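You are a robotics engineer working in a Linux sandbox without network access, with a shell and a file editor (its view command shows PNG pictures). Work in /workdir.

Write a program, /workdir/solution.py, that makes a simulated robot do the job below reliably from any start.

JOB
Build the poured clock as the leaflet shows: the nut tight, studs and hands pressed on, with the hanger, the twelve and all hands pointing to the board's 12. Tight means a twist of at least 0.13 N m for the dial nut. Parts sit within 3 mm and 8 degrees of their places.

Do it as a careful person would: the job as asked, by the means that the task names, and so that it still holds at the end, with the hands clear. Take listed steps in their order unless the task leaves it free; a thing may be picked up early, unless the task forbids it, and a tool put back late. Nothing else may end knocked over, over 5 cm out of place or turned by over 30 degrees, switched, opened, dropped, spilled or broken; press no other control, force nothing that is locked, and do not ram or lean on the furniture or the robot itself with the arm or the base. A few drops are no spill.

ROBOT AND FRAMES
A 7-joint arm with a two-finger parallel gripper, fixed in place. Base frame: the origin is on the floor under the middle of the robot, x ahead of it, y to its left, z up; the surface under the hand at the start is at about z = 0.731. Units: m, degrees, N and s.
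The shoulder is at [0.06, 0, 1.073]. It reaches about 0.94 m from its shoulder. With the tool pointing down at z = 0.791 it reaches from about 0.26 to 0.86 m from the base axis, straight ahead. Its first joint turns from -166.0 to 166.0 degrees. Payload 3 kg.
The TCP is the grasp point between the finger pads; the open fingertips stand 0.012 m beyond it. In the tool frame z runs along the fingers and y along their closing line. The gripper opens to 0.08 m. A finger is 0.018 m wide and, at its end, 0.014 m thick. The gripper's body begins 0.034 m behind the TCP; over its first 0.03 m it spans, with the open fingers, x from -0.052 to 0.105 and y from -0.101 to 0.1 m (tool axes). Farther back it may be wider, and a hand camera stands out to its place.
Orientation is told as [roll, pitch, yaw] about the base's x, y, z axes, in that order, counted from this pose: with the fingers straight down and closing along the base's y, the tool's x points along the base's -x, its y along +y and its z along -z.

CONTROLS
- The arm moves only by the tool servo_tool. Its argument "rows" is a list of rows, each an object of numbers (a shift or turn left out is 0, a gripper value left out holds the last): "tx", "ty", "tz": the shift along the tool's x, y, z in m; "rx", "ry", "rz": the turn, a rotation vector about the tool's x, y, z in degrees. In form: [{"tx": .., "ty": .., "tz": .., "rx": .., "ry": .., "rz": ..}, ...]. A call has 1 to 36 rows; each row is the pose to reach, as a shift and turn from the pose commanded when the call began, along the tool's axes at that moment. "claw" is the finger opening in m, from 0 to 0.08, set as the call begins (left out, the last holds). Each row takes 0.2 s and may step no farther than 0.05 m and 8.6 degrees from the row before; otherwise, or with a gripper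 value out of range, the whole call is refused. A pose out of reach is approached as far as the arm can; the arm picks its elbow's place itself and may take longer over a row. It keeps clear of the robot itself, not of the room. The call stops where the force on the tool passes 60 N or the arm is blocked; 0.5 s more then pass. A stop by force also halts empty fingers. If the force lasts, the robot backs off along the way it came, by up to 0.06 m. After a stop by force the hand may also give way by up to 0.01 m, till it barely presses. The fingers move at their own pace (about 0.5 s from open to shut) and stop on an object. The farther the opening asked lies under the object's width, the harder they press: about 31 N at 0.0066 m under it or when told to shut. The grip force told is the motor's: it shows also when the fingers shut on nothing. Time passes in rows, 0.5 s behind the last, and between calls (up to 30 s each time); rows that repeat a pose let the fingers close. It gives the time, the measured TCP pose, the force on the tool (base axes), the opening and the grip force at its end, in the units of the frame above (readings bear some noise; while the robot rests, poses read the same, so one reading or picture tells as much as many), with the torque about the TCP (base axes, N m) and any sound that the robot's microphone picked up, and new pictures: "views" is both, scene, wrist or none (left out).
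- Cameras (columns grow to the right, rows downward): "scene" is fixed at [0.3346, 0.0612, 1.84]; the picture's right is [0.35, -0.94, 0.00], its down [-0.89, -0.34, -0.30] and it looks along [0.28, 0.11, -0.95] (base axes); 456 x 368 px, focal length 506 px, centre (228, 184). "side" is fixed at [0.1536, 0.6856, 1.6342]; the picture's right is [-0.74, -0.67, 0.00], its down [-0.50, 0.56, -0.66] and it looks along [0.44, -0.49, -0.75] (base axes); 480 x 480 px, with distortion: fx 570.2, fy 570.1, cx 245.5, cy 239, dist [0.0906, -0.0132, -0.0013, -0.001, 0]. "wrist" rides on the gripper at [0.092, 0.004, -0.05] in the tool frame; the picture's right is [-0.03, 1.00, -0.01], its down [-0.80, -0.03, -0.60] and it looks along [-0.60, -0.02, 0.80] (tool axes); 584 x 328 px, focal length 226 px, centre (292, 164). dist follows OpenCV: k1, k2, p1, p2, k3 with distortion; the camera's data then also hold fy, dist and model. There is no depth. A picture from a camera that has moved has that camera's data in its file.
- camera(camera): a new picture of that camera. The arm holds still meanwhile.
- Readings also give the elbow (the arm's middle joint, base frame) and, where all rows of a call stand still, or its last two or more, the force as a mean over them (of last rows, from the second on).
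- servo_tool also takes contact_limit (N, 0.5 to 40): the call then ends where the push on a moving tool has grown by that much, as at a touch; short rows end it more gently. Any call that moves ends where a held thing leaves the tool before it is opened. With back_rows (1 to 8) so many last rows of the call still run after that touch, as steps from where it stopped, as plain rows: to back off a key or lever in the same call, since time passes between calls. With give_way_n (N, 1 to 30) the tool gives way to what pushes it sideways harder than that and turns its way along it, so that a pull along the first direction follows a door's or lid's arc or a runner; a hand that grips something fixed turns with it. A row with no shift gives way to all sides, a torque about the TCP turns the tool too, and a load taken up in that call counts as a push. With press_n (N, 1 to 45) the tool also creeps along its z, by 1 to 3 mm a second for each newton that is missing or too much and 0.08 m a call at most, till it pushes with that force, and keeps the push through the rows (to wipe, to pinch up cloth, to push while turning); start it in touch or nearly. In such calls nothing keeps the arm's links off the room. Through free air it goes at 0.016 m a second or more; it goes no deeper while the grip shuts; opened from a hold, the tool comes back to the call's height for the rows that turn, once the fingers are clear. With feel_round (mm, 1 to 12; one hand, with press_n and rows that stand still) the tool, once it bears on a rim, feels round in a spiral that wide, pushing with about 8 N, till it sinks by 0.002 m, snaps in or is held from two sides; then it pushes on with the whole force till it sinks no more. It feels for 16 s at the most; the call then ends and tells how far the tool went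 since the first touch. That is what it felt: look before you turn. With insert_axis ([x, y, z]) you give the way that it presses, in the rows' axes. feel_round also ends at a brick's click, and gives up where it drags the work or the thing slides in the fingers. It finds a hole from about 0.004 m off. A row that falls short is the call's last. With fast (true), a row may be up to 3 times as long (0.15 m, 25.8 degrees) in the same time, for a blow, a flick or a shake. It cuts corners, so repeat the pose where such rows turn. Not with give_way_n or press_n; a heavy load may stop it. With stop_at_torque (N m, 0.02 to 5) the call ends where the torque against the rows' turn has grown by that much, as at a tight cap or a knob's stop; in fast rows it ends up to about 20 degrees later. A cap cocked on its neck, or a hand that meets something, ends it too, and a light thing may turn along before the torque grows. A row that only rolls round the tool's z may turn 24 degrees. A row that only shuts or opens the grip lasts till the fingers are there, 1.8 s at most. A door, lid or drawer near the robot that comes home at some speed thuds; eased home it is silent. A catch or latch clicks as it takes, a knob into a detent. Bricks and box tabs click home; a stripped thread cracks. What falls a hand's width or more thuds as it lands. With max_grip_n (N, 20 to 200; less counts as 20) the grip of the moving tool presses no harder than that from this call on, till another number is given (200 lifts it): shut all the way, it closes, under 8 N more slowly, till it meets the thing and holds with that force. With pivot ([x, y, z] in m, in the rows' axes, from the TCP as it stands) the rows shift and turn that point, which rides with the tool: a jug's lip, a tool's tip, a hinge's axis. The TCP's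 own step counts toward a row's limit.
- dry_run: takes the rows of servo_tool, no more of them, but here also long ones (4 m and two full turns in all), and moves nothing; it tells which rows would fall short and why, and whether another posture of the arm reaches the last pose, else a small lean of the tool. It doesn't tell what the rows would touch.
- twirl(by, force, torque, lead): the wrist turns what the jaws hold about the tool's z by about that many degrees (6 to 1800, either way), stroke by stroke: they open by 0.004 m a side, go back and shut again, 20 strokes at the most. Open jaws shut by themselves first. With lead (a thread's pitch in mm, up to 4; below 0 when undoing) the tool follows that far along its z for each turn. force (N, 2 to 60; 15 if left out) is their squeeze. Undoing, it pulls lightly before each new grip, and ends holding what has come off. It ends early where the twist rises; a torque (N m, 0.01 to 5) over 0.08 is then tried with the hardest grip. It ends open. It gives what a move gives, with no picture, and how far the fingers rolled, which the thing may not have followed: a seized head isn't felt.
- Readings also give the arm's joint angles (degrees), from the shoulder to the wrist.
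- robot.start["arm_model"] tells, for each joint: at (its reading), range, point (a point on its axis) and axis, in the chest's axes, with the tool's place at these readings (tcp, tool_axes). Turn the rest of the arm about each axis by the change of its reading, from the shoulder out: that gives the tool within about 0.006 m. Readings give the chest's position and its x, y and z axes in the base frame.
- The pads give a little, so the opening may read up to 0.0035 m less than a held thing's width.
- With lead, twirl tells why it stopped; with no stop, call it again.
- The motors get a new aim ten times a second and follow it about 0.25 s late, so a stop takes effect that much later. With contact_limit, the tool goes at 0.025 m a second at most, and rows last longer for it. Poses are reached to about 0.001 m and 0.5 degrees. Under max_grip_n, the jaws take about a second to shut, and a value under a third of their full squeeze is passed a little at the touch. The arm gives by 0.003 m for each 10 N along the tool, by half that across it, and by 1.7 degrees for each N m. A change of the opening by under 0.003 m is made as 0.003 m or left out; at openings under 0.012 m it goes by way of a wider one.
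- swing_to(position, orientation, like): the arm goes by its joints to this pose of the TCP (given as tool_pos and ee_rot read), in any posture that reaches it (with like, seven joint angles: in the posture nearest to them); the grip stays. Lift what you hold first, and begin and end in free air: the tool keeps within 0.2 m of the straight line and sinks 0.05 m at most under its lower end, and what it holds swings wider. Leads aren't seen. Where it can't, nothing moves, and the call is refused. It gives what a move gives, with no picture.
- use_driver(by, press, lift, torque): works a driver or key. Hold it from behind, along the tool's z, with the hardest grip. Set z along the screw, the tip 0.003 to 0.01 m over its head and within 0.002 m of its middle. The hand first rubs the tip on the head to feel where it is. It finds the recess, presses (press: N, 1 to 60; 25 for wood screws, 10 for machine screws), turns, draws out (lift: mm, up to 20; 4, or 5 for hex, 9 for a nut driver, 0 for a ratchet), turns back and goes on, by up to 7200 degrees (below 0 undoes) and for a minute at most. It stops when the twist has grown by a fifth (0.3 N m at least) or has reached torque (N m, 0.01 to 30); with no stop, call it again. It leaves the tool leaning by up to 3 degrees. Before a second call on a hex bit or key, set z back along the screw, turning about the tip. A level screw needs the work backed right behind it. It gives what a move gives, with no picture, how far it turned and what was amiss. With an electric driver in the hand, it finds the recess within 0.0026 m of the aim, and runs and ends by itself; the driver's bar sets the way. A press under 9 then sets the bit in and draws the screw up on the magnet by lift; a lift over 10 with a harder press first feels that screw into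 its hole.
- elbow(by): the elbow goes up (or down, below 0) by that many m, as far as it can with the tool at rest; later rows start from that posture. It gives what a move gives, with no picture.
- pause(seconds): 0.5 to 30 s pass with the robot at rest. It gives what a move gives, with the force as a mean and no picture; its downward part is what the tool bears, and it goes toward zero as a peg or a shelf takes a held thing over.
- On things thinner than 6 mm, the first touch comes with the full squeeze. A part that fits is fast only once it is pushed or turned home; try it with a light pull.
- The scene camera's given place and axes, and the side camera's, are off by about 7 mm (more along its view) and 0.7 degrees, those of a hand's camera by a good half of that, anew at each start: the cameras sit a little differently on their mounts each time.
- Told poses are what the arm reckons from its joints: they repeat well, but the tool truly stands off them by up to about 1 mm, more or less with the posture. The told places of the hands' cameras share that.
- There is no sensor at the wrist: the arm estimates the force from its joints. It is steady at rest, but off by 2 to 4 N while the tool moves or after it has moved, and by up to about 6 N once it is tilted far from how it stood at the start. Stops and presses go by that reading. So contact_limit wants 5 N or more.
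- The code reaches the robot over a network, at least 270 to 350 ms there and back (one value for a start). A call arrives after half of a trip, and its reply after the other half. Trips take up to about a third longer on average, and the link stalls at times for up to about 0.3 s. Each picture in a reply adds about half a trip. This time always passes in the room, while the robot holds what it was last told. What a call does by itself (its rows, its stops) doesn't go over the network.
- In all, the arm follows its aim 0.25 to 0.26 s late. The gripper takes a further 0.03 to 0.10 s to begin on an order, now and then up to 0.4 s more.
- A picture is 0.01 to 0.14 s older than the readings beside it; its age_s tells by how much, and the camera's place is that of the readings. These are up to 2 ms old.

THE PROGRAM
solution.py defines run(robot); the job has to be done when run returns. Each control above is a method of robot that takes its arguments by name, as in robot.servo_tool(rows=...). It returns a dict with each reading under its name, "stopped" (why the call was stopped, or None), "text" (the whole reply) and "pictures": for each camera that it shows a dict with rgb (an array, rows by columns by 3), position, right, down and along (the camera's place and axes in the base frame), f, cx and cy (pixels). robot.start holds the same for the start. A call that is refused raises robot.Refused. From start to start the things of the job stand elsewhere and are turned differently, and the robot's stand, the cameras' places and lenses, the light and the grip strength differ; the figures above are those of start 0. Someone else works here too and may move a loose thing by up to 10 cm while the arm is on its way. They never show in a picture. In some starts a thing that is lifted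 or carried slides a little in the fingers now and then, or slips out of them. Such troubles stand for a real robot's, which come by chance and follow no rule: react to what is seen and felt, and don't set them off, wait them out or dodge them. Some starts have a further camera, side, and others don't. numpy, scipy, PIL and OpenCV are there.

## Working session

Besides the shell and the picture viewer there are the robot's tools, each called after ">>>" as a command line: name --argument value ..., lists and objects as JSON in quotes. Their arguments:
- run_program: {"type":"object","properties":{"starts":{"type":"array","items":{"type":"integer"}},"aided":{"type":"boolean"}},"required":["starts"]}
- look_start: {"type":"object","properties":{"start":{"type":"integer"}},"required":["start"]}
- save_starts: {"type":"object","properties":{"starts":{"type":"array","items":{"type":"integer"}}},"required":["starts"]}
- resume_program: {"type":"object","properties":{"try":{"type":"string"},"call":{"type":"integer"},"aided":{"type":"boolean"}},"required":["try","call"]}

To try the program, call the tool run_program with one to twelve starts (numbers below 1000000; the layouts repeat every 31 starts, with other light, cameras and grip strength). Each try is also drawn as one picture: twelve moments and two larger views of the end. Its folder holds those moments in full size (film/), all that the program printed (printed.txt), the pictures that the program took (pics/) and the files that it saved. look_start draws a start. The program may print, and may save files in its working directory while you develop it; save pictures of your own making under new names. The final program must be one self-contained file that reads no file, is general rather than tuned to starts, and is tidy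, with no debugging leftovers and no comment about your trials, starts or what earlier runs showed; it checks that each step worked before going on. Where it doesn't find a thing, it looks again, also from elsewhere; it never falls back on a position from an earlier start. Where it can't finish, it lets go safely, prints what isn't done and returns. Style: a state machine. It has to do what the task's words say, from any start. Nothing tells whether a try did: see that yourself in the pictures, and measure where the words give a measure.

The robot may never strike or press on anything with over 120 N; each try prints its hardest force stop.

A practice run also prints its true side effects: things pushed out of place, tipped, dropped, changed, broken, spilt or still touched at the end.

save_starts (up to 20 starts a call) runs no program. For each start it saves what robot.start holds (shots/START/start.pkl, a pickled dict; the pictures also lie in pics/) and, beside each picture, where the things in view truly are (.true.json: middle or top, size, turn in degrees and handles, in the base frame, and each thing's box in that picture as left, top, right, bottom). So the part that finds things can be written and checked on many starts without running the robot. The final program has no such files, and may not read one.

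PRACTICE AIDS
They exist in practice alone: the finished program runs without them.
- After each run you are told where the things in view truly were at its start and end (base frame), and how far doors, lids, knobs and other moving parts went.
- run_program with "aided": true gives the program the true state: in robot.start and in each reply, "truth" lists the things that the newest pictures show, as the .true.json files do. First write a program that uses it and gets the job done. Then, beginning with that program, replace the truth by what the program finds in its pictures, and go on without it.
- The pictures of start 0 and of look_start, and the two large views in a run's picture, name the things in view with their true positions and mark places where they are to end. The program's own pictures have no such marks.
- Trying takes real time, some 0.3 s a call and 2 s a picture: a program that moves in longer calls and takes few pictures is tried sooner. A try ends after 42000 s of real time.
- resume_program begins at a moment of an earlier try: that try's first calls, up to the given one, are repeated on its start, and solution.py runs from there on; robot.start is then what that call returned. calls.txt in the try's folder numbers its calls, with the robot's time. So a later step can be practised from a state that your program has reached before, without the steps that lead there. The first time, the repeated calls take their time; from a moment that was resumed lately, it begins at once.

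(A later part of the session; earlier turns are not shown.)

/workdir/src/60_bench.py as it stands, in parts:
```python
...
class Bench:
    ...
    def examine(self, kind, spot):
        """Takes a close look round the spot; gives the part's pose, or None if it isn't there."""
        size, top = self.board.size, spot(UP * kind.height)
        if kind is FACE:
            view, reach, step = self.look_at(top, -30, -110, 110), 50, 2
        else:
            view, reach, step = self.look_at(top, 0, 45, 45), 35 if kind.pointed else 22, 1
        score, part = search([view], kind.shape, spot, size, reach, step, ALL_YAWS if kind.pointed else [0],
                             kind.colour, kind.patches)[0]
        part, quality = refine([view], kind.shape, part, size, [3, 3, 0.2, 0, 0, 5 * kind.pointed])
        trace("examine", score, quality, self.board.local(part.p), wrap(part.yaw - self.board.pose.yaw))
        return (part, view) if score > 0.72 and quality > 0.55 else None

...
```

```bash
cd /workdir && sed -i 's/score > 0.72 and quality > 0.55 else None/score > 0.72 and quality > 0.68 else None/' src/60_bench.py && cat dev/mk.sh dev/sm.sh dev/rec.py && sh dev/mk.sh && python3 -m py_compile solution.py
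```

```text
#!/bin/bash
# mk.sh [experiment.py]
cd /workdir; cat src/*.py ${1:+dev/$1} dev/rec.py > solution.py; python3 -m py_compile solution.py
#!/bin/bash
# sm.sh NNN: one line of states for each try of a run, with troubles and what was repeated
for d in /workdir/runs/$1_start*; do echo "--- $(basename $d)"; python3 - $d <<'P'
import sys,re,collections
t=open(sys.argv[1]+'/log.txt').read()
seen=collections.Counter();out=[]
for blk in t.split('\n== ')[1:]:
    head=blk.split('\n')[0];n,rest=head.split(' ',1);seen[rest]+=1
    odd=seen[rest]>1 and not re.search('face : (find|turn)',rest) or re.search('recover|press down|straighten|slacken',rest)
    if odd: out.append(head.replace(' : ',':'))
    for l in blk.split('\n'):
        if 'TROUBLE' in l: out.append(n+' '+rest.split(' :')[0]+l[9:90])
        if l.startswith('  felt'): out.append(n+' '+rest.split(' :')[0]+' felt')
        m=re.match(r'  in hand (\S+) (\S+) (\S+)',l)
        if m and (float(m[1])<.6 or abs(float(m[2]))>1.8 or abs(float(m[3]))>1): out.append(n+' '+rest.split(' :')[0]+l[1:])
        if l.startswith('  face in hand'): out.append(re.sub(' +',' ',l[2:]))
out.append('strokes '+' '.join(a+':'+b for a,b in re.findall(r'stroke (\d) (-?\d+)',t)))
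out.append('press '+' '.join(re.findall(r'  p .*?([\d.]+) *\]\n',b)[-1].split('.')[0] for b in t.split('\n== ') if '\n  p ' in b))
print('; '.join(out))
P
done

# ---- dev recorder
import pickle as _pk, traceback as _tb
_LOG=[]; _TXT=open('log.txt','w'); _SNAP=[]; _OFF=[0]
def log(*a): print(*[round(float(x),2) if isinstance(x,(float,np.floating)) else x for x in a],file=_TXT,flush=True)
np.set_printoptions(suppress=True,precision=1,linewidth=200)
_B=[];_LAST={}
def _truth(T):
    b=_B[-1];n=0
    for t in T:
        key=t['name']
        if 'centre' not in t: continue
        if key=='hour stud':
            c=np.array(t['centre']);key=None
            if any(k[0]=='S' and length(np.array(v[0])-c)<.0012 for k,v in _LAST.items()): continue
            key='S%d'%len(_LAST)
        v=(t['centre'],t['yaw'],t['tilt'])
        if _LAST.get(key)!=v:
            _LAST[key]=v; log('      T',t['name'],b.local(np.array(t['centre'])*1000).round(1),'yaw %.0f'%wrap(t['yaw']+90-b.pose.yaw),'tilt',t['tilt'],'z',((np.array(t['foot_top_z'])*1000-b.pose.p[2])/b.size).round(1))
def _loc(o):
    if not _B: return o['tool_pos'],o['ee_rot']
    b=_B[-1];return b.local(np.array(o['tool_pos'])*1000).round(1),np.round(np.array(o['ee_rot'])-[0,0,b.pose.yaw],1)
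def _slim(o):
    o=dict(o);o['pictures']={c:{**p,'rgb':cv2.imencode('.png',np.asarray(p['rgb']))[1]} for c,p in (o.get('pictures') or {}).items()};return o
class _Rec:
    def __init__(s,r): s._r=r; s.start=r.start; s.Refused=r.Refused; _LOG.append(('start',{},_slim(r.start)))
    def __getattr__(s,n):
        def f(**k):
            try: o=getattr(s._r,n)(**k)
            except s._r.Refused as e:
                log('REFUSED',n,e); raise
            _LOG.append((n,k,_slim(o)));i=len(_LOG)-1+_OFF[0]
            skip=('stopped','text','clock','tool_pos','ee_rot','force','moment','opening','grip_force','joint angles','elbow',"joints allow a turn about the tool's z of",'chest position','chest axes','truth','pictures','taken','mean force')
            ex={a:b for a,b in o.items() if a not in skip}
            kk={a:(len(b) if a=='rows' else (round(b,4) if isinstance(b,float) else b)) for a,b in k.items() if a!='insert_axis'}
            if 'tool_pos' in o: log(f'  #{i} {o["clock"]:.0f}s',n[:5],kk,*_loc(o),'F',o['force'],'o',round(o['opening']*1000,1),o['grip_force'],o['stopped'] or '',ex or '')
            else: log(f'  #{i}',n,kk,o['text'] if n!='camera' else '')
            if 'truth' in o and _B: _truth(o['truth'])
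            return o
        return f
def _enc(x):
    if isinstance(x,Pose): return ('@P',x.p,x.R)
    if isinstance(x,Board): return ('@B',_enc(x.pose),x.size)
    if isinstance(x,Step): return ('@S',LEAFLET.index(x))
    if isinstance(x,View): return None
    if isinstance(x,Counter): return ('@C',dict(x))
    if isinstance(x,dict): return ('@D',[(_enc(k),_enc(v)) for k,v in x.items() if k not in('robot','arm','bench','reply')])
    if isinstance(x,(list,tuple)): return [_enc(v) for v in x]
    return x
def _dec(x):
    if isinstance(x,list): return [_dec(v) for v in x]
    if not isinstance(x,tuple): return x
    return {'@P':lambda:Pose(x[1],x[2]),'@B':lambda:Board(_dec(x[1]),x[2]),'@S':lambda:LEAFLET[x[1]],'@C':lambda:Counter(x[1]),'@D':lambda:{_dec(k):_dec(v) for k,v in x[1]}}[x[0]]()
def trace(*a):
    if not isinstance(a[0],Job): return log(' ',*a)
    job=a[0]
    if job.bench and not _B: _B.append(Board(job.board.pose,job.board.size))
    if len(a)>1:
        i=len(_LOG)-1+_OFF[0];log('==',i,job.step.name if job.to_do else '-',':',a[1])
        if job.bench: _SNAP.append((i,a[1],_enc(vars(job)),_enc(vars(job.arm)),_enc(vars(job.bench))))
def _restore(job,snap):
    job.bench=Bench.__new__(Bench);job.bench.arm=job.arm
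    for o,d in zip((job,job.arm,job.bench),snap[2:]): vars(o).update(_dec(d))
def _resume(job,state):
    if not _RES: return job,state
    _restore(job,_RES[1]);_OFF[0]=_RES[1][0];return job,_RES[1][1]
trace.resume=_resume
_RES=None
_run=run
def run(robot):
    r=_Rec(robot)
    if _RES: r.start={**_RES[0],'pictures':{c:{**p,'rgb':np.zeros((8,8,3),np.uint8)} for c,p in _RES[0]['pictures'].items()}};_LOG[0]=('start',{},_slim(r.start))
    try: _run(r)
    except Exception: log('TROUBLE CRASH',_tb.format_exc()); print(_tb.format_exc()[-600:])
    finally: _pk.dump((_LOG,_SNAP,_OFF[0]),open('log.pkl','wb')); _TXT.close()
```

>>> run_program --starts '[23,8,11,13,14,16,17,19,20,21,22,24]' --aided true

```text
start 23: the program ran to its end; ended at 776 s after 431 calls; force stops 0; side effects: none; picture: runs/029_start23/film.png
truly, at the start (base frame, m): clock hanger middle [0.223, 0.753, 0.759], turned -6.0 degrees; rubber washer middle [0.212, 0.649, 0.758], turned -6.0 degrees; poured clock face middle [0.628, 0.65, 0.797], turned 16.0 degrees; brass washer middle [0.155, 0.656, 0.757], turned -6.0 degrees; dial nut middle [0.204, 0.578, 0.756], turned 156.0 degrees; hour stud middle [0.523, 0.505, 0.755], turned -70.0 degrees; hour stud middle [0.568, 0.5, 0.755], turned -44.0 degrees; hour stud middle [0.612, 0.496, 0.755], turned 95.0 degrees; hour stud middle [0.657, 0.491, 0.755], turned 111.0 degrees; hour hand middle [0.091, 0.578, 0.758], turned 4.0 degrees; minute hand middle [0.028, 0.662, 0.758], turned 8.0 degrees; second hand middle [0.103, 0.717, 0.759], turned 11.0 degrees
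truly, at the end (base frame, m): clock hanger middle [0.368, 0.67, 0.798], turned -8.0 degrees; rubber washer middle [0.365, 0.652, 0.807], turned -22.0 degrees; poured clock face middle [0.365, 0.651, 0.811], turned -6.0 degrees; brass washer middle [0.365, 0.651, 0.815], turned -11.0 degrees; dial nut middle [0.365, 0.652, 0.818], turned -46.0 degrees; hour stud middle [0.372, 0.719, 0.817], turned -69.0 degrees; hour stud middle [0.432, 0.645, 0.817], turned -44.0 degrees; hour stud middle [0.358, 0.584, 0.817], turned 96.0 degrees; hour stud middle [0.297, 0.658, 0.817], turned 112.0 degrees; hour hand middle [0.367, 0.665, 0.826], turned -6.0 degrees; minute hand middle [0.368, 0.678, 0.833], turned -6.0 degrees; second hand middle [0.369, 0.68, 0.841], turned -7.0 degrees; clock movement middle [0.365, 0.652, 0.815], turned -6.0 degrees; clock work board middle [0.364, 0.633, 0.767], turned -6.0 degrees; clock leaflet middle [0.391, 0.891, 0.859], turned -6.0 degrees
hanger: done
rubber washer: done
face: done
brass washer: done
dial nut: done
stud at 12: done
stud at 3: done
stud at 6: done
stud at 9: done
hour hand: done
minute hand: done
second hand: done
The clock is built.

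start 8: the program ran to its end; ended at 855 s after 487 calls; force stops 0; side effects: none; picture: runs/029_start8/film.png
truly, at the start (base frame, m): clock hanger middle [0.695, 0.453, 0.764], turned -49.0 degrees; rubber washer middle [0.618, 0.384, 0.763], turned -49.0 degrees; poured clock face middle [0.924, 0.104, 0.801], turned -50.0 degrees; brass washer middle [0.579, 0.428, 0.762], turned -28.0 degrees; dial nut middle [0.564, 0.336, 0.761], turned 141.0 degrees; hour stud middle [0.748, 0.069, 0.76], turned -98.0 degrees; hour stud middle [0.778, 0.036, 0.76], turned -83.0 degrees; hour stud middle [0.807, 0.002, 0.76], turned 117.0 degrees; hour stud middle [0.837, -0.032, 0.76], turned -126.0 degrees; hour hand middle [0.482, 0.412, 0.762], turned -60.0 degrees; minute hand middle [0.583, 0.503, 0.762], turned 121.0 degrees; second hand middle [0.491, 0.514, 0.764], turned -49.0 degrees; clock movement middle [0.732, 0.283, 0.819], turned -49.0 degrees
truly, at the end (base frame, m): clock hanger middle [0.746, 0.294, 0.802], turned -48.0 degrees; rubber washer middle [0.731, 0.282, 0.811], turned -60.0 degrees; poured clock face middle [0.732, 0.282, 0.815], turned -49.0 degrees; brass washer middle [0.732, 0.282, 0.819], turned -30.0 degrees; dial nut middle [0.732, 0.282, 0.823], turned 27.0 degrees; hour stud middle [0.783, 0.327, 0.821], turned -102.0 degrees; hour stud middle [0.777, 0.231, 0.821], turned -83.0 degrees; hour stud middle [0.682, 0.237, 0.821], turned 118.0 degrees; hour stud middle [0.688, 0.333, 0.821], turned -128.0 degrees; hour hand middle [0.742, 0.291, 0.831], turned -49.0 degrees; minute hand middle [0.752, 0.3, 0.837], turned -48.0 degrees; second hand middle [0.753, 0.301, 0.845], turned -48.0 degrees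; clock movement middle [0.732, 0.282, 0.819], turned -49.0 degrees; clock work board middle [0.717, 0.27, 0.772], turned -49.0 degrees; clock leaflet middle [0.913, 0.441, 0.864], turned -49.0 degrees
hanger: done
rubber washer: done
face: done
brass washer: done
dial nut: done
stud at 12: done
stud at 3: done
stud at 6: done
stud at 9: done
hour hand: done
minute hand: done
second hand: done
The clock is built.

start 11: the program ran to its end; ended at 361 s after 176 calls; force stops 0; side effects: none; picture: runs/029_start11/film.png
truly, at the start (base frame, m): clock hanger middle [0.15, 0.771, 0.76], turned -3.0 degrees; rubber washer middle [0.144, 0.664, 0.758], turned -3.0 degrees; poured clock face middle [0.568, 0.683, 0.798], turned 166.0 degrees; brass washer middle [0.085, 0.668, 0.758], turned 161.0 degrees; dial nut middle [0.14, 0.592, 0.756], turned -178.0 degrees; hour stud middle [0.471, 0.531, 0.756], turned -83.0 degrees; hour stud middle [0.517, 0.529, 0.756], turned -122.0 degrees; hour stud middle [0.563, 0.526, 0.756], turned 26.0 degrees; hour stud middle [0.609, 0.523, 0.756], turned 88.0 degrees; hour hand middle [0.022, 0.589, 0.758], turned -10.0 degrees; minute hand middle [0.026, 0.724, 0.758], turned -176.0 degrees; second hand middle [-0.044, 0.666, 0.76], turned -3.0 degrees
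truly, at the end (base frame, m): clock hanger middle [0.303, 0.693, 0.799], turned -4.0 degrees; rubber washer middle [0.302, 0.675, 0.809], turned 11.0 degrees; poured clock face middle [0.691, 0.763, 0.744], turned 35.0 degrees; brass washer middle [0.085, 0.668, 0.758], turned 161.0 degrees; dial nut middle [0.14, 0.592, 0.756], turned -178.0 degrees; hour stud middle [0.471, 0.531, 0.756], turned -83.0 degrees; hour stud middle [0.517, 0.529, 0.756], turned -122.0 degrees; hour stud middle [0.563, 0.526, 0.756], turned 26.0 degrees; hour stud middle [0.609, 0.523, 0.756], turned 88.0 degrees; hour hand middle [0.022, 0.589, 0.758], turned -10.0 degrees; minute hand middle [0.026, 0.724, 0.758], turned -176.0 degrees; second hand middle [-0.044, 0.666, 0.76], turned -3.0 degrees; clock movement middle [0.302, 0.675, 0.817], turned -3.0 degrees; clock work board middle [0.301, 0.655, 0.768], turned -3.0 degrees; clock leaflet middle [0.336, 0.929, 0.858], turned -3.0 degrees
hanger: done
rubber washer: done
face, lay face: its hole does not go over the shaft
face, turn face: there is no room to take it by its rim
face, turn face: there is no room to take it by its rim
face, turn face: there is no room to take it by its rim
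face, turn face: there is no room to take it by its rim
Not done: face, brass washer, dial nut, stud at 12, stud at 3, stud at 6, stud at 9, hour hand, minute hand, second hand

start 13: the program ran to its end; ended at 792 s after 438 calls; force stops 0; side effects: none; picture: runs/029_start13/film.png
truly, at the start (base frame, m): clock hanger middle [0.629, 0.622, 0.758], turned -45.0 degrees; rubber washer middle [0.558, 0.551, 0.756], turned -45.0 degrees; poured clock face middle [0.874, 0.307, 0.794], turned -51.0 degrees; brass washer middle [0.517, 0.59, 0.756], turned 144.0 degrees; dial nut middle [0.509, 0.501, 0.754], turned 138.0 degrees; hour stud middle [0.707, 0.254, 0.754], turned 150.0 degrees; hour stud middle [0.738, 0.223, 0.754], turned -179.0 degrees; hour stud middle [0.769, 0.193, 0.754], turned 9.0 degrees; hour stud middle [0.8, 0.162, 0.754], turned -142.0 degrees; hour hand middle [0.422, 0.567, 0.756], turned 143.0 degrees; minute hand middle [0.518, 0.672, 0.756], turned -26.0 degrees; second hand middle [0.426, 0.667, 0.757], turned -45.0 degrees; clock movement middle [0.676, 0.46, 0.811], turned -45.0 degrees
truly, at the end (base frame, m): clock hanger middle [0.689, 0.472, 0.795], turned -46.0 degrees; rubber washer middle [0.676, 0.46, 0.804], turned -60.0 degrees; poured clock face middle [0.677, 0.459, 0.808], turned -47.0 degrees; brass washer middle [0.676, 0.46, 0.811], turned 137.0 degrees; dial nut middle [0.676, 0.459, 0.815], turned -5.0 degrees; hour stud middle [0.725, 0.504, 0.813], turned -60.0 degrees; hour stud middle [0.721, 0.411, 0.813], turned -179.0 degrees; hour stud middle [0.629, 0.414, 0.813], turned 10.0 degrees; hour stud middle [0.632, 0.507, 0.813], turned -142.0 degrees; hour hand middle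 [0.686, 0.469, 0.823], turned -45.0 degrees; minute hand middle [0.695, 0.478, 0.829], turned -44.0 degrees; second hand middle [0.696, 0.479, 0.837], turned -45.0 degrees; clock movement middle [0.676, 0.459, 0.812], turned -45.0 degrees; clock work board middle [0.663, 0.447, 0.765], turned -45.0 degrees; clock leaflet middle [0.846, 0.632, 0.858], turned -45.0 degrees
hanger: done
rubber washer: done
face: done
brass washer: done
dial nut: done
stud at 12: done
stud at 3: done
stud at 6: done
stud at 9: done
hour hand, grip: the jaws did not close on it
hour hand: done
minute hand: done
second hand: done
The clock is built.

start 14: the program ran to its end; ended at 857 s after 482 calls; force stops 0; side effects: none; picture: runs/029_start14/film.png
truly, at the start (base frame, m): clock hanger middle [0.496, 0.672, 0.764], turned -37.0 degrees; rubber washer middle [0.43, 0.586, 0.762], turned -37.0 degrees; poured clock face middle [0.806, 0.362, 0.803], turned 148.0 degrees; brass washer middle [0.383, 0.622, 0.762], turned -57.0 degrees; dial nut middle [0.386, 0.527, 0.76], turned -45.0 degrees; hour stud middle [0.63, 0.289, 0.76], turned 34.0 degrees; hour stud middle [0.667, 0.261, 0.76], turned 130.0 degrees; hour stud middle [0.704, 0.233, 0.76], turned 180.0 degrees; hour stud middle [0.742, 0.204, 0.76], turned -110.0 degrees; hour hand middle [0.285, 0.59, 0.762], turned -24.0 degrees; minute hand middle [0.37, 0.704, 0.762], turned -37.0 degrees; second hand middle [0.274, 0.692, 0.764], turned -37.0 degrees; clock movement middle [0.569, 0.505, 0.822], turned -37.0 degrees; clock work board middle [0.557, 0.489, 0.772], turned -37.0 degrees
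truly, at the end (base frame, m): clock hanger middle [0.583, 0.519, 0.804], turned -41.0 degrees; rubber washer middle [0.57, 0.504, 0.814], turned -29.0 degrees; poured clock face middle [0.57, 0.504, 0.818], turned -41.0 degrees; brass washer middle [0.569, 0.505, 0.822], turned 138.0 degrees; dial nut middle [0.569, 0.505, 0.826], turned 165.0 degrees; hour stud middle [0.616, 0.557, 0.824], turned 34.0 degrees; hour stud middle [0.623, 0.457, 0.824], turned 129.0 degrees; hour stud middle [0.523, 0.45, 0.824], turned 180.0 degrees; hour stud middle [0.516, 0.55, 0.824], turned -111.0 degrees; hour hand middle [0.578, 0.516, 0.834], turned -38.0 degrees; minute hand middle [0.586, 0.527, 0.841], turned -37.0 degrees; second hand middle [0.588, 0.528, 0.849], turned -37.0 degrees; clock movement middle [0.569, 0.505, 0.822], turned -37.0 degrees; clock work board middle [0.557, 0.489, 0.772], turned -37.0 degrees; clock leaflet middle [0.734, 0.698, 0.862], turned -37.0 degrees
hanger: done
rubber washer: done
face: done
brass washer: done
dial nut: done
stud at 12: done
stud at 3: done
stud at 6: done
stud at 9: done
hour hand: done
minute hand: done
second hand: done
The clock is built.

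start 16: the program ran to its end; ended at 879 s after 499 calls; force stops 0; side effects: none; picture: runs/029_start16/film.png
truly, at the start (base frame, m): clock hanger middle [0.19, 0.771, 0.768], turned -8.0 degrees; rubber washer middle [0.177, 0.67, 0.766], turned -8.0 degrees; poured clock face middle [0.585, 0.66, 0.804], turned 153.0 degrees; brass washer middle [0.121, 0.678, 0.766], turned 159.0 degrees; dial nut middle [0.166, 0.6, 0.764], turned 6.0 degrees; hour stud middle [0.478, 0.521, 0.764], turned 98.0 degrees; hour stud middle [0.521, 0.515, 0.764], turned 21.0 degrees; hour stud middle [0.565, 0.509, 0.764], turned 175.0 degrees; hour stud middle [0.608, 0.503, 0.764], turned 1.0 degrees; hour hand middle [0.052, 0.605, 0.766], turned -18.0 degrees; minute hand middle [0.071, 0.74, 0.766], turned -24.0 degrees; second hand middle [-0.001, 0.685, 0.767], turned -8.0 degrees; clock movement middle [0.328, 0.669, 0.822], turned -8.0 degrees; clock work board middle [0.325, 0.65, 0.775], turned -8.0 degrees
truly, at the end (base frame, m): clock hanger middle [0.331, 0.686, 0.805], turned -9.0 degrees; rubber washer middle [0.328, 0.669, 0.814], turned -25.0 degrees; poured clock face middle [0.328, 0.669, 0.818], turned -9.0 degrees; brass washer middle [0.328, 0.669, 0.822], turned 152.0 degrees; dial nut middle [0.328, 0.669, 0.826], turned -138.0 degrees; hour stud middle [0.339, 0.735, 0.824], turned 98.0 degrees; hour stud middle [0.394, 0.659, 0.824], turned 20.0 degrees; hour stud middle [0.318, 0.603, 0.824], turned 177.0 degrees; hour stud middle [0.263, 0.679, 0.824], turned 2.0 degrees; hour hand middle [0.33, 0.682, 0.834], turned -7.0 degrees; minute hand middle [0.331, 0.695, 0.84], turned -8.0 degrees; second hand middle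 [0.332, 0.697, 0.848], turned -9.0 degrees; clock movement middle [0.328, 0.669, 0.823], turned -8.0 degrees; clock work board middle [0.325, 0.65, 0.775], turned -8.0 degrees; clock leaflet middle [0.368, 0.908, 0.868], turned -8.0 degrees
hanger: done
rubber washer: done
face: done
brass washer: done
dial nut: done
stud at 12: done
stud at 3: done
stud at 6: done
stud at 9: done
hour hand: done
minute hand: done
second hand: done
The clock is built.

start 17: the program ran to its end; ended at 1074 s after 628 calls; force stops 1, the hardest at 60 N; side effects: none; picture: runs/029_start17/film.png
truly, at the start (base frame, m): clock hanger middle [0.759, 0.332, 0.762], turned -54.0 degrees; rubber washer middle [0.673, 0.27, 0.76], turned -54.0 degrees; poured clock face middle [0.961, -0.037, 0.8], turned -57.0 degrees; brass washer middle [0.639, 0.317, 0.76], turned 132.0 degrees; dial nut middle [0.615, 0.226, 0.758], turned -64.0 degrees; hour stud middle [0.776, -0.063, 0.758], turned -67.0 degrees; hour stud middle [0.802, -0.1, 0.758], turned -50.0 degrees; hour stud middle [0.829, -0.137, 0.758], turned -180.0 degrees; hour stud middle [0.856, -0.174, 0.758], turned -155.0 degrees; hour hand middle [0.536, 0.318, 0.76], turned 106.0 degrees; minute hand middle [0.651, 0.397, 0.76], turned -54.0 degrees; second hand middle [0.557, 0.414, 0.761], turned -54.0 degrees
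truly, at the end (base frame, m): clock hanger middle [0.795, 0.165, 0.801], turned -57.0 degrees; rubber washer middle [0.78, 0.155, 0.81], turned -71.0 degrees; poured clock face middle [0.78, 0.155, 0.814], turned -54.0 degrees; brass washer middle [0.779, 0.155, 0.818], turned 124.0 degrees; dial nut middle [0.78, 0.155, 0.822], turned 89.0 degrees; hour stud middle [0.836, 0.195, 0.82], turned 8.0 degrees; hour stud middle [0.82, 0.099, 0.82], turned -50.0 degrees; hour stud middle [0.724, 0.115, 0.82], turned -180.0 degrees; hour stud middle [0.786, 0.038, 0.749], turned 169.0 degrees; hour hand middle [0.535, 0.317, 0.76], turned 106.0 degrees; minute hand middle [0.651, 0.397, 0.76], turned -54.0 degrees; second hand middle [0.557, 0.414, 0.761], turned -54.0 degrees; clock movement middle [0.78, 0.155, 0.818], turned -54.0 degrees; clock work board middle [0.764, 0.143, 0.77], turned -54.0 degrees; clock leaflet middle [0.976, 0.297, 0.861], turned -54.0 degrees
hanger: done
rubber washer: done
face: done
brass washer: done
dial nut: done
stud at 12: done
stud at 3: done
stud at 6: done
stud at 9, carry: a move was stopped in row 13: the held thing left the tool; the commanded pose is now the measured one
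stud at 9, find: it is nowhere to be seen
stud at 9, find: it is nowhere to be seen
stud at 9, find: it is nowhere to be seen
stud at 9, grip: it cannot be gripped where it lies
stud at 9, find: it is nowhere to be seen
stud at 9, find: it is nowhere to be seen
Not done: stud at 9, hour hand, minute hand, second hand

start 19: the program ran to its end; ended at 1365 s after 775 calls; force stops 0; side effects: none; picture: runs/029_start19/film.png
truly, at the start (base frame, m): clock hanger middle [0.721, 0.455, 0.771], turned -55.0 degrees; rubber washer middle [0.637, 0.396, 0.77], turned -55.0 degrees; poured clock face middle [0.906, 0.091, 0.808], turned -42.0 degrees; brass washer middle [0.604, 0.442, 0.769], turned 126.0 degrees; dial nut middle [0.578, 0.356, 0.768], turned 118.0 degrees; hour stud middle [0.733, 0.073, 0.767], turned 35.0 degrees; hour stud middle [0.759, 0.037, 0.767], turned -153.0 degrees; hour stud middle [0.784, 0.0, 0.767], turned 139.0 degrees; hour stud middle [0.81, -0.036, 0.767], turned -65.0 degrees; hour hand middle [0.508, 0.441, 0.769], turned 99.0 degrees; minute hand middle [0.616, 0.52, 0.769], turned -55.0 degrees; second hand middle [0.526, 0.537, 0.771], turned -55.0 degrees; clock movement middle [0.739, 0.284, 0.826], turned -55.0 degrees
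truly, at the end (base frame, m): clock hanger middle [0.756, 0.298, 0.809], turned -55.0 degrees; rubber washer middle [0.74, 0.288, 0.818], turned -77.0 degrees; poured clock face middle [0.741, 0.288, 0.822], turned -53.0 degrees; brass washer middle [0.741, 0.288, 0.826], turned 125.0 degrees; dial nut middle [0.741, 0.288, 0.829], turned -91.0 degrees; hour stud middle [0.794, 0.328, 0.828], turned 140.0 degrees; hour stud middle [0.781, 0.235, 0.828], turned -154.0 degrees; hour stud middle [0.688, 0.248, 0.828], turned 138.0 degrees; hour stud middle [0.701, 0.341, 0.828], turned -64.0 degrees; hour hand middle [0.751, 0.295, 0.837], turned -54.0 degrees; minute hand middle [0.762, 0.303, 0.843], turned -54.0 degrees; second hand middle [0.763, 0.305, 0.851], turned -53.0 degrees; clock movement middle [0.741, 0.288, 0.826], turned -55.0 degrees; clock work board middle [0.725, 0.277, 0.779], turned -55.0 degrees; clock leaflet middle [0.937, 0.424, 0.871], turned -55.0 degrees
hanger: done
rubber washer: done
face: done
brass washer: done
dial nut: done
stud at 12: done
stud at 3: done
stud at 6: done
stud at 9: done
hour hand: done
minute hand: done
second hand, find: it is nowhere to be seen
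second hand, find: it is nowhere to be seen
second hand, find: it is nowhere to be seen
second hand, find: it is nowhere to be seen
second hand, find: it is nowhere to be seen
second hand, find: it is nowhere to be seen
Not done: second hand

start 20: the program ran to its end; ended at 1227 s after 699 calls; force stops 0; side effects: none; picture: runs/029_start20/film.png
truly, at the start (base frame, m): clock hanger middle [0.74, 0.441, 0.767], turned -57.0 degrees; rubber washer middle [0.653, 0.386, 0.766], turned -57.0 degrees; poured clock face middle [0.908, 0.073, 0.804], turned -68.0 degrees; brass washer middle [0.622, 0.433, 0.765], turned 139.0 degrees; dial nut middle [0.593, 0.348, 0.764], turned -54.0 degrees; hour stud middle [0.734, 0.059, 0.763], turned -41.0 degrees; hour stud middle [0.758, 0.022, 0.763], turned 14.0 degrees; hour stud middle [0.782, -0.015, 0.763], turned 39.0 degrees; hour hand middle [0.527, 0.442, 0.765], turned -55.0 degrees; minute hand middle [0.639, 0.51, 0.765], turned -57.0 degrees; second hand middle [0.55, 0.531, 0.767], turned -57.0 degrees
truly, at the end (base frame, m): clock hanger middle [0.766, 0.278, 0.805], turned -60.0 degrees; rubber washer middle [0.75, 0.27, 0.814], turned -73.0 degrees; poured clock face middle [0.75, 0.27, 0.818], turned -60.0 degrees; brass washer middle [0.75, 0.27, 0.821], turned 133.0 degrees; dial nut middle [0.75, 0.269, 0.825], turned -179.0 degrees; hour stud middle [0.808, 0.303, 0.823], turned 80.0 degrees; hour stud middle [0.79, 0.193, 0.757], turned -83.0 degrees; hour stud middle [0.783, 0.212, 0.823], turned 40.0 degrees; hour stud middle [0.693, 0.237, 0.823], turned 158.0 degrees; hour hand middle [0.527, 0.442, 0.765], turned -55.0 degrees; minute hand middle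 [0.639, 0.51, 0.765], turned -57.0 degrees; second hand middle [0.55, 0.531, 0.767], turned -57.0 degrees; clock movement middle [0.75, 0.269, 0.822], turned -57.0 degrees; clock work board middle [0.734, 0.259, 0.775], turned -57.0 degrees; clock leaflet middle [0.953, 0.399, 0.867], turned -57.0 degrees
hanger: done
rubber washer: done
face: done
brass washer: done
dial nut: done
stud at 12: done
stud at 3, carry: a move was stopped in row 8: the held thing left the tool; the commanded pose is now the measured one
stud at 3: done
stud at 6: done
stud at 9, find: it is nowhere to be seen
stud at 9, find: it is nowhere to be seen
stud at 9, find: it is nowhere to be seen
stud at 9, find: it is nowhere to be seen
stud at 9, find: it is nowhere to be seen
stud at 9, find: it is nowhere to be seen
stud at 9, find: it is nowhere to be seen
Not done: stud at 9, hour hand, minute hand, second hand

start 21: the program ran to its end; ended at 962 s after 521 calls; force stops 0; side effects: none; picture: runs/029_start21/film.png
truly, at the start (base frame, m): clock hanger middle [0.783, 0.104, 0.768], turned -79.0 degrees; rubber washer middle [0.678, 0.083, 0.766], turned -79.0 degrees; poured clock face middle [0.81, -0.322, 0.806], turned -73.0 degrees; brass washer middle [0.666, 0.141, 0.766], turned 117.0 degrees; dial nut middle [0.606, 0.071, 0.764], turned 101.0 degrees; hour stud middle [0.632, -0.262, 0.764], turned 36.0 degrees; hour stud middle [0.64, -0.307, 0.764], turned 87.0 degrees; hour stud middle [0.649, -0.352, 0.764], turned 109.0 degrees; hour stud middle [0.658, -0.397, 0.764], turned 139.0 degrees; hour hand middle [0.573, 0.183, 0.766], turned 77.0 degrees; minute hand middle [0.712, 0.209, 0.766], turned -79.0 degrees; second hand middle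 [0.634, 0.263, 0.767], turned -79.0 degrees
truly, at the end (base frame, m): clock hanger middle [0.746, -0.064, 0.807], turned -77.0 degrees; rubber washer middle [0.728, -0.068, 0.816], turned -94.0 degrees; poured clock face middle [0.728, -0.068, 0.82], turned -78.0 degrees; brass washer middle [0.728, -0.068, 0.824], turned 113.0 degrees; dial nut middle [0.728, -0.068, 0.828], turned 117.0 degrees; hour stud middle [0.796, -0.053, 0.826], turned 37.0 degrees; hour stud middle [0.743, -0.136, 0.826], turned 87.0 degrees; hour stud middle [0.661, -0.083, 0.826], turned 109.0 degrees; hour stud middle [0.714, -0.001, 0.826], turned 130.0 degrees; hour hand middle [0.741, -0.065, 0.836], turned -78.0 degrees; minute hand middle [0.755, -0.063, 0.843], turned -80.0 degrees; second hand middle [0.757, -0.062, 0.851], turned -78.0 degrees; clock movement middle [0.728, -0.068, 0.824], turned -79.0 degrees; clock work board middle [0.709, -0.071, 0.775], turned -79.0 degrees; clock leaflet middle [0.966, -0.007, 0.866], turned -80.0 degrees
hanger: done
rubber washer: done
face: done
brass washer: done
dial nut: done
stud at 12: done
stud at 3: done
stud at 6: done
stud at 9: done
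hour hand: done
minute hand: done
second hand: done
The clock is built.

start 22: the program ran to its end; ended at 1081 s after 593 calls; force stops 0; side effects: none; picture: runs/029_start22/film.png
truly, at the start (base frame, m): clock hanger middle [0.691, 0.399, 0.761], turned -60.0 degrees; rubber washer middle [0.598, 0.344, 0.759], turned -60.0 degrees; poured clock face middle [0.854, -0.003, 0.8], turned 98.0 degrees; brass washer middle [0.567, 0.396, 0.759], turned -73.0 degrees; dial nut middle [0.535, 0.307, 0.757], turned 117.0 degrees; hour stud middle [0.67, -0.004, 0.757], turned -80.0 degrees; hour stud middle [0.694, -0.044, 0.757], turned 41.0 degrees; hour stud middle [0.718, -0.084, 0.757], turned 71.0 degrees; hour stud middle [0.741, -0.125, 0.757], turned 153.0 degrees; hour hand middle [0.462, 0.406, 0.759], turned 111.0 degrees; minute hand middle [0.589, 0.476, 0.759], turned -59.0 degrees; second hand middle [0.494, 0.502, 0.761], turned -60.0 degrees
truly, at the end (base frame, m): clock hanger middle [0.714, 0.215, 0.801], turned -61.0 degrees; rubber washer middle [0.697, 0.206, 0.81], turned -50.0 degrees; poured clock face middle [0.698, 0.206, 0.815], turned -61.0 degrees; brass washer middle [0.698, 0.206, 0.818], turned -83.0 degrees; dial nut middle [0.698, 0.206, 0.822], turned -138.0 degrees; hour stud middle [0.759, 0.24, 0.82], turned -75.0 degrees; hour stud middle [0.732, 0.144, 0.82], turned 40.0 degrees; hour stud middle [0.636, 0.172, 0.82], turned 69.0 degrees; hour stud middle [0.663, 0.267, 0.82], turned 154.0 degrees; hour hand middle [0.71, 0.213, 0.831], turned -61.0 degrees; minute hand middle [0.722, 0.22, 0.838], turned -60.0 degrees; second hand middle [0.724, 0.221, 0.846], turned -59.0 degrees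; clock movement middle [0.698, 0.206, 0.819], turned -61.0 degrees; clock work board middle [0.681, 0.196, 0.769], turned -61.0 degrees; clock leaflet middle [0.922, 0.334, 0.859], turned -60.0 degrees
hanger: done
rubber washer: done
face: done
brass washer: done
dial nut: done
stud at 12: done
stud at 3: done
stud at 6: done
stud at 9: done
hour hand, lower: it does not go down on its seat
hour hand, lower: it does not go down on its seat
hour hand, find: it is nowhere to be seen
hour hand: done
minute hand: done
second hand: done
The clock is built.

start 24: the program ran to its end; ended at 1029 s after 547 calls; force stops 0; side effects: none; picture: runs/029_start24/film.png
truly, at the start (base frame, m): clock hanger middle [0.683, 0.501, 0.761], turned -51.0 degrees; rubber washer middle [0.601, 0.434, 0.759], turned -51.0 degrees; poured clock face middle [0.901, 0.136, 0.799], turned -49.0 degrees; brass washer middle [0.563, 0.479, 0.759], turned -64.0 degrees; dial nut middle [0.545, 0.387, 0.758], turned 139.0 degrees; hour stud middle [0.752, 0.072, 0.757], turned -124.0 degrees; hour hand middle [0.461, 0.469, 0.759], turned 111.0 degrees; minute hand middle [0.571, 0.56, 0.759], turned -51.0 degrees; second hand middle [0.477, 0.571, 0.761], turned -51.0 degrees; clock movement middle [0.714, 0.326, 0.817], turned -51.0 degrees; clock work board middle [0.699, 0.313, 0.769], turned -51.0 degrees
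truly, at the end (base frame, m): clock hanger middle [0.727, 0.333, 0.8], turned -52.0 degrees; rubber washer middle [0.713, 0.321, 0.809], turned -67.0 degrees; poured clock face middle [0.713, 0.322, 0.814], turned -52.0 degrees; brass washer middle [0.712, 0.321, 0.817], turned -74.0 degrees; dial nut middle [0.712, 0.321, 0.821], turned -38.0 degrees; hour stud middle [0.767, 0.364, 0.819], turned 102.0 degrees; hour stud middle [0.755, 0.267, 0.819], turned -123.0 degrees; hour stud middle [0.658, 0.279, 0.819], turned -110.0 degrees; hour stud middle [0.67, 0.376, 0.819], turned -37.0 degrees; hour hand middle [0.723, 0.33, 0.829], turned -51.0 degrees; minute hand middle [0.734, 0.338, 0.836], turned -51.0 degrees; second hand middle [0.735, 0.34, 0.844], turned -50.0 degrees; clock movement middle [0.712, 0.321, 0.818], turned -51.0 degrees; clock work board middle [0.697, 0.309, 0.769], turned -51.0 degrees; clock leaflet middle [0.903, 0.48, 0.86], turned -51.0 degrees
hanger: done
rubber washer: done
face: done
brass washer: done
dial nut: done
stud at 12: done
stud at 3: done
stud at 6: done
stud at 9: done
hour hand: done
minute hand: done
second hand: done
The clock is built.
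```

```bash
cd /workdir && bash dev/sm.sh 029 | cut -c1-1500; cat dev/tr.sh dev/tt.sh dev/lg.sh
```

```text
--- 029_start11
face in hand scene 0.85 [-0.1 -4.1 -0. ] 6.6; 82 face lay face its hole does not go over the shaft; 87 face:recover; 128 face turn face there is no room to take it by its rim; 128 face:recover; 133 face:check; 139 face turn face there is no room to take it by its rim; 139 face:recover; 144 face:check; 150 face turn face there is no room to take it by its rim; 150 face:recover; 155 face:check; 161 face turn face there is no room to take it by its rim; 161 face:recover; 166 face:check; strokes ; press 
--- 029_start13
face in hand scene 0.91 [ 0.3 -3.3 0. ] 3.12; 351 hour hand grip the jaws did not close on it; 359 hour hand:recover; 362 hour hand:find; 364 hour hand:grip; 372 hour hand in hand 0.83 -0.48 1.08; strokes 0:280 0:280 1:13 2:4 3:3; press 17 18 9 11 0 0 0
--- 029_start14
face in hand scene 0.93 [ 0.7 -0.5 0. ] 3.62; 444 minute hand felt; strokes 0:280 1:85 2:18 3:21; press 50 48 38 33 9 0 5
--- 029_start16
face in hand scene 0.89 [-1. 0.3 0. ] 3.57; strokes 0:280 0:280 1:262 2:39 3:45; press 26 27 17 21 34 41 11
--- 029_start17
face in hand scene 0.91 [ 0.6 -1.7 0. ] 2.85; 325 stud at 9 carry a move was stopped in row 13: the held thing left the tool; the commanded ; 327 stud at 9:recover; 330 stud at 9:find; 330 stud at 9 find it is nowhere to be seen; 376 stud at 9:recover; 379 stud at 9:find; 379 stud at 9 find it is nowhere to be seen; 425 stud at 9:recover; 428 stud at 9:find; 428 stud at 9 find it is nowhere to be seen; 474 stud at 9:recover; 477 stud at 9:find; 523 stud at 9:grip; 523 stud at 9 grip it cannot be gripped where it lies; 523 stud at 9:recover; 526 stud at 9:find; 526 stud at 9 find it is nowhere to be seen; 572 stud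 at 9:recover; 575 stud at 9:find; 575 stud at 9 find it is nowhere to be seen; 621 stud at 9:recover; strokes 0:280 0:280 1:244 2:18 3:67; press 15 23 11
--- 029_start19
58 rubber washer:press down; 65 rubber washer:check; face in hand scene 0.93 [ 2. -4.8 0. ] 3.78; 405 minute hand felt; 465 second hand:find; 465 second hand find it is nowhere to be seen; 509 second hand:recover; 512 second hand:check; 516 second hand:find; 516 second hand find it is nowhere to be seen; 560 second hand:recover; 563 second hand:check; 567 second hand:find; 567 second hand find it is nowhere to be seen; 611 second hand:recover; 614 second hand:check; 618 second hand:find; 618 second hand find it is nowhere to be seen; 662 second hand:recover; 665 second hand:check; 669 second hand:find; 669 second hand find it is nowhere to be seen; 713 second hand:recover; 716 second hand:check; 720 second hand:find; 720 second hand find it is nowhere to be seen; 764 second hand:recover; 767 second hand:check; strokes 1:221 2:7 3:20; press 19 23 20 18 15 8 51
--- 029_start20
60 rubber washer:press down; 67 rubber washer:check; face in hand scene 0.9 [-0.7 -2.1 0. ] 3.84; 284 stud at 3 carry a move was stopped in row 8: the held thing left the tool; the commanded p; 286 stud at 3:recover; 289 stud at 3:find; 295 stud at 3:grip; 303 stud at 3:carry; 366 stud at 9 find it is nowhere to be seen; 410 stud at 9:recover; 413 stud at 9:find; 413 stud at 9 find it is nowhere to be seen; 457 stud at 9:recover; 460 stud at 9:find; 460 stud at 9 find it is nowhere to be seen; 504 stud at 9:recover; 507 stud at 9:find; 507 stud at 9 find it is nowhere to be seen; 551 stud at 9:recover; 554 stud at 9:find; 554 stud at 9 find it is nowhere to be seen; 598 stud at 9:recover; 601 stud at 9:find; 601 stud at 9 find it is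 nowhere to be seen; 645 stud at 9:recover; 648 stud at 9:find; 648 stud at 9 find it is nowhere to be seen; 692 stud at 9:recover; strokes 0:280 1:67 2:124 3:12; press 28 23 12
--- 029_start21
20 hanger in hand 0.52 -0.31 -0.01; 20 hanger in hand 0.57 -0.09 1.22; face in hand scene 0.91 [ 0.6 -4.8 -0. ] 3.29; 100 brass washer in hand 0.69 1.83 0.0; 230 dial nut:slacken; 247 dial nut:aim face; 260 dial nut:tighten; 286 dial nut:let go; 288 dial nut:check; 405 stud at 9 in hand 0.58 2.92 0.0; 405 stud at 9 in hand 0.69 2.73 0.0; 411 stud at 9 felt; 440 hour hand in hand 0.85 -0.05 1.28; strokes 0:280 0:280 1:53 2:14 0:280 1:50 2:58 3:10 0:280 1:67 2:10 3:18; press 15 13 14 11 13 19 4
--- 029_start22
face in hand scene 0.91 [-0.3 -0.2 0. ] 3.93; 128 dial nut in hand 0.55 -0.38 -0.0; 369 hour hand in hand 0.32 2.32 -1.68; 369 hour hand in hand 0.48 2.66 -20.71; 376 hour hand felt; 376 hour hand felt; 376 hour hand felt; 376 hour hand felt; 376 hour hand lower it does not go down on its seat; 384 hour hand:recover; 394 hour hand:find; 396 hour hand:grip; 404 hour hand:carry; 404 hour hand in hand 0.48 0.65 0.91; 404 hour hand in hand 0.34 4.64 -0.43; 411 hour hand:lower; 411 hour hand felt; 411 hour hand felt; 411 hour hand felt; 411 hour hand felt; 411 hour hand lower it does not go down on its seat; 419 hour hand:recover; 425 hour hand:check; 429 hour hand:find; 429 hour hand find it is nowhere to be seen; 473 hour hand:recover; 476 hour hand:check; 480 hour hand:find; 482 hour hand:grip; 490 hour hand:carry; 490 hour hand in hand 0.39 3.2 -0.99; 490 hour hand in hand 0.34 5.75 0.21; 497 hour hand:lower; 497 hour hand felt; 497 hour hand felt; 497 hour hand felt; 519 hour hand:check; strokes 1:223 2:8 3:19; press 32 15 22 21 29 26 19
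--- 029_start23
face in hand scene 0.87 [-0.6 2.1 0. ] 3.54; 361 hour hand in hand 0.89 -0.19 -1.65; 389 minute hand in hand 0.97 1.13 -1.35; strokes 0:280 1:190 2:21 3:23; press 18 27 20 18 3 0 0
--- 029_start24
face in hand scene 0.85 [ 0.8 -3.9 0. ] 4.13; 221 dial nut:slacken; 238 dial nut:aim face; 251 dial nut:tighten; 277 dial nut:let go; 279 dial nut:check; 468 hour hand felt; strokes 0:280 0:280 1:272 2:16 3:16 0:280 1:113 2:13 3:8; press 49 39 37 42 19 13 8
--- 029_start8
face in hand scene 0.8 [ 1.3 -4.2 0. ] 3.8; 338 stud at 9 in hand 0.56 1.55 0.0; 338 stud at 9 in hand 0.59 1.62 0.0; 378 hour hand felt; 442 minute hand felt; strokes 0:280 0:280 1:203 2:50 3:18; press 22 16 8 11 14 12 5
#!/bin/bash
# tr.sh run [from] [to]: the program's own trace
awk -v a=${2:-0} -v b=${3:-99999} '/^  #/{n=substr($1,2)+0} /^==/{n=$2+0} n>=a&&n<=b' /workdir/runs/$1/log.txt | grep -vE '^  #|^      T' | sed -e "s/  */ /g; s/\[ /[/g; s/ \]/]/g" | tr '\n' ';' | sed -e 's/;== /\n/g' | cut -c1-${4:-420}; echo
#!/bin/bash
# tt.sh run from to pattern: truth changes with the call numbers
awk -v a=$2 -v b=$3 -v p="$4" '/^  #/{n=substr($1,2)+0} n>=a&&n<=b&&/^      T/&&$0~p{print "#" n,$0}' /workdir/runs/$1/log.txt | sed -e 's/  */ /g; s/T \(poured \)\?\(clock \)\?\(hour s\)\?//; s/\[ /[/g; s/ \]/]/g; s/ tilt 0//; s/ z \[.*//; s/ washer//' | tr '\n' ';'; echo
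#!/bin/bash
# lg.sh run from to
awk -v a=$2 -v b=${3:-99999} '/^  #/{n=substr($1,2)+0} n>=a&&n<=b' /workdir/runs/$1/log.txt | grep -v ' camera ' | sed -e "s/{'mean force[^}]*}//; s/'//g; s/ servo / /; s/rows: /r/; s/contact_limit: /cl/; s/  */ /g; s/\[ /[/g; s/clock //; s/ washer//; s/the force on the tool changed by as much as was asked.*/touch/" | cut -c1-${4:-170}
```

```bash
cd /workdir && bash dev/lg.sh 029_start11 60 100 200; bash dev/tt.sh 029_start11 0 176 face
```

```text
 #60 113s {r10, claw: 0.08} [18.9 -269. 114.1] [0.1 28. -193. ] F [-1.6, -1.2, 0.7] o 79.9 0.1 
 #61 115s {r1} [19.2 -268.1 85. ] [0. 27.8 -193.1] F [0.8, -3.3, 1.5] o 79.9 0.1 
 #62 116s {r5, cl9} [19.5 -268.8 76.6] [0.1 28.1 -193.1] F [-1.3, -3.3, 6.8] o 79.9 0.1 
 T poured face [25. -270.7 57.7] yaw 169 tilt 0 z [54.6 60.7]
 #63 121s {r19, cl20} [24.5 -264.2 76.9] [0. 28.3 -263.1] F [1.9, -1.3, 4.5] o 79.9 0.0 
 T poured face [25. -271.8 57.7] yaw 101 tilt 0 z [54.6 60.7]
 #64 122s {r1} [23.8 -264.3 108.9] [-0.1 28.2 -263.2] F [1.0, -0.3, 0.4] o 79.9 0.0 
== 64 face : find
 #65 127s {r21, claw: 0.06} [-72. -214.3 174.3] [0.1 -0.2 -29.8] F [2.7, -0.8, -0.6] o 60.1 0.1 
 examine 1.11 0.99 [25.2 -271.6 55.5] 101.52
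== 66 face : turn face
 #67 134s {r21, claw: 0.08} [-8.4 -253.1 154. ] [-16.8 9.3 -255.4] F [-0.5, -1.6, 0.3] o 79.9 0.0 
 #68 137s {r10, claw: 0.08} [19.6 -270.4 112.2] [-0.2 27.8 -193.3] F [0.7, -0.9, -0.1] o 79.9 0.0 
 #69 138s {r1} [19.4 -270.3 85.4] [-0.2 27.9 -193.4] F [-0.1, -1.2, 2.1] o 79.9 0.0 
 #70 140s {r5, cl9} [20.2 -271.1 76.5] [0. 28.1 -193.3] F [-2.0, -2.2, 6.8] o 79.9 0.1 
 T poured face [25. -271.8 57.7] yaw 102 tilt 0 z [54.6 60.7]
 #71 145s {r18, cl20} [24.9 -266. 76.7] [0. 28.1 -258.2] F [0.9, -1.0, 4.1] o 79.9 0.0 
 T poured face [26.1 -272.7 57.7] yaw 38 tilt 0 z [54.6 60.7]
 #72 146s {r1} [23.2 -265.7 108.4] [0. 27.9 -258.3] F [0.9, -0.2, -0.1] o 79.9 0.0 
== 72 face : find
 #73 151s {r21, claw: 0.06} [-71.9 -215.9 173.3] [-0.1 0. -30.2] F [1.4, -1.4, -1.3] o 60.1 0.1 
 #74 152s {r1, claw: 0.06} [-72.1 -216. 173.7] [-0.1 0. -30.1] F [0.3, -2.1, -0.3] o 60.1 0.1 
 examine 1.11 0.98 [26.3 -272.1 55.4] 38.24
== 75 face : turn face
== 75 face : grip face
 #76 158s {r19, claw: 0.08} [-35.6 -205.1 115.7] [-63.9 -0.1 43. ] F [-2.9, 0.0, 1.2] o 79.9 0.0 
 #77 161s {r11, cl10} [-17.4 -225.4 86.9] [-63.8 -0.1 43. ] F [-1.2, -0.2, 3.0] o 79.9 0.0 
 #78 163s {r1, claw: 0.0} [-15.2 -227.4 93.6] [-65.8 -0.3 42.8] F [1.8, 2.2, 9.3] o 6.9 60.9 
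 T poured face [35.9 -283.3 65.8] yaw 38 tilt 19 z [31.2 100.4]
== 78 face : carry face
 #79 165s {r5} [-17.3 -225.8 107.6] [-64.2 -0.1 42.9] F [0.6, 1.7, 1.8] o 5.9 60.5 
 T poured face [32.6 -278.4 71.9] yaw 38 tilt 26 z [27.2 116.7]
 #80 166s {r5} [-17. -225.2 178.1] [-63.8 -0.1 42.9] F [-1.3, 0.8, 0.8] o 5.9 61.1 
 T poured face [32.6 -278.4 142.1] yaw 38 tilt 26 z [96.3 186.8]
 #81 171s {r18} [-10.2 43.2 189.7] [-70.2 0.5 10.7] F [1.0, 0.0, -0.9] o 5.9 61.6 {out of reach, approached as far as the arm can: "row 14 (row 14: the arm would meet the robots body; short by 0.009 m
 T poured face [3.3 -31.6 161.4] yaw 5 tilt 20 z [125.8 198. ]
 face in hand scene 0.85 [-0.1 -4.1 -0. ] 6.6
== 82 face : lay face
 #83 173s {r2} [-10.4 46.4 190.3] [-70.1 0.6 10.3] F [1.4, 1.5, -1.6] o 5.9 61.0 
 T poured face [3.2 -28.5 162.4] yaw 5 tilt 20 z [125.8 199. ]
 #84 174s {r1} [-10.2 46.6 186.1] [-70.1 0.6 10.4] F [0.8, 2.4, 0.5] o 5.9 60.9 
 T poured face [3.2 -28.5 158.4] yaw 5 tilt 20 z [121.7 195. ]
 #85 175s {r2} [-10.1 64.6 183.7] [-70.1 0.6 10.4] F [1.4, 1.4, 1.2] o 5.9 61.4 
 T poured face [3.1 -10.2 156.3] yaw 5 tilt 20 z [119.7 191.9]
 #86 176s {r1} [-10.9 70.5 182.5] [-70.1 0.6 10.3] F [0.2, -0.1, -1.6] o 5.9 61.2 
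 T poured face [2.7 -4.1 154.3] yaw 5 tilt 20 z [117.7 190.9]
 #87 178s {r7, cl8.0} [-10.6 71. 162.9] [-70.1 0.6 10.3] F [0.6, 1.7, -1.5] o 5.9 61.1 
 T poured face [2.7 -4.1 135. ] yaw 5 tilt 20 z [98.4 171.6]
 face down [4. -1.6 42.1] [0.6 1.7 -1.5]
 TROUBLE lay face its hole does not go over the shaft
== 87 face : recover
 #88 183s {r20} [-2.2 -252.8 145.4] [-62.2 -0.4 46.1] F [-1.0, -1.4, 2.9] o 5.9 60.8 
 T poured face [49.3 -301.9 107.5] yaw 41 tilt 28 z [59.7 154.3]
 #89 186s {r9, cl8.0} [-2.7 -252.2 119.5] [-62.4 -0.8 46.2] F [-1.4, 0.9, 2.0] o 5.9 61.6 
 T poured face [49.2 -300.9 81.1] yaw 41 tilt 28 z [35.3 127.9]
 #90 187s {r1, claw: 0.03} [-2.7 -252.3 120.1] [-62.4 -0.8 46.2] F [-0.3, 1.6, 2.2] o 30.0 0.1 
 T poured face [113.7 -389.7 2.8] yaw 38 tilt 0 z [-0.3 5.8]
 #91 188s {r1, claw: 0.055} [-2.8 -252.2 119.9] [-62.4 -0.8 46.2] F [-0.4, 1.4, 2.1] o 54.8 0.0 
 #92 190s {r1, claw: 0.08} [-2.7 -252.2 120. ] [-62.4 -0.8 46.2] F [-0.4, 1.6, 2.0] o 79.9 0.0 
 #93 191s {r4} [-26.3 -230.9 136.6] [-62.4 -0.8 46.1] F [-0.3, -0.5, 2.3] o 79.9 0.1 
 #94 192s {r2} [-25.1 -233.1 219.1] [-62.3 -0.8 46.1] F [-1.0, 1.2, 2.0] o 79.9 0.1 
== 94 face : check
 #95 196s {r14, claw: 0.06} [18.7 -27. 192.3] [1.7 0.6 3.1] F [2.3, -0.6, 0.5] o 60.1 0.0 
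 #97 201s {r15, claw: 0.06} [2.5 -13.5 193. ] [0.6 -1.9 93.1] F [0.7, -1.3, 0.6] o 60.1 0.1 
 sight 0.91 [-0. 0.5] 0.0 0.93 [0.1 0.6]
 check -0.12 0.26 [1.1 -2.2 -0.6] 134.92
== 98 face : find
 #99 207s {r20, claw: 0.06} [-55. -248.8 207.4] [1.1 1.4 -26.9] F [0.5, -0.6, 1.2] o 60.1 0.1 
 examine 0.27 0.33 [50.3 -320.6 55.4] -8.76
#11 face [24.9 -269.7 57.7] yaw 169;#62 face [25. -270.7 57.7] yaw 169;#63 face [25. -271.8 57.7] yaw 101;#70 face [25. -271.8 57.7] yaw 102;#71 face [26.1 -272.7 57.7] yaw 38;#78 face [35.9 -283.3 65.8] yaw 38 tilt 19;#79 face [32.6 -278.4 71.9] yaw 38 tilt 26;#80 face [32.6 -278.4 142.1] yaw 38 tilt 26;#81 face [3.3 -31.6 161.4] yaw 5 tilt 20;#83 face [3.2 -28.5 162.4] yaw 5 tilt 20;#84 face [3.2 -28.5 158.4] yaw 5 tilt 20;#85 face [3.1 -10.2 156.3] yaw 5 tilt 20;#86 face [2.7 -4.1 154.3] yaw 5 tilt 20;#87 face [2.7 -4.1 135.] yaw 5 tilt 20;#88 face [49.3 -301.9 107.5] yaw 41 tilt 28;#89 face [49.2 -300.9 81.1] yaw 41 tilt 28;#90 face [113.7 -389.7 2.8] yaw 38;
```

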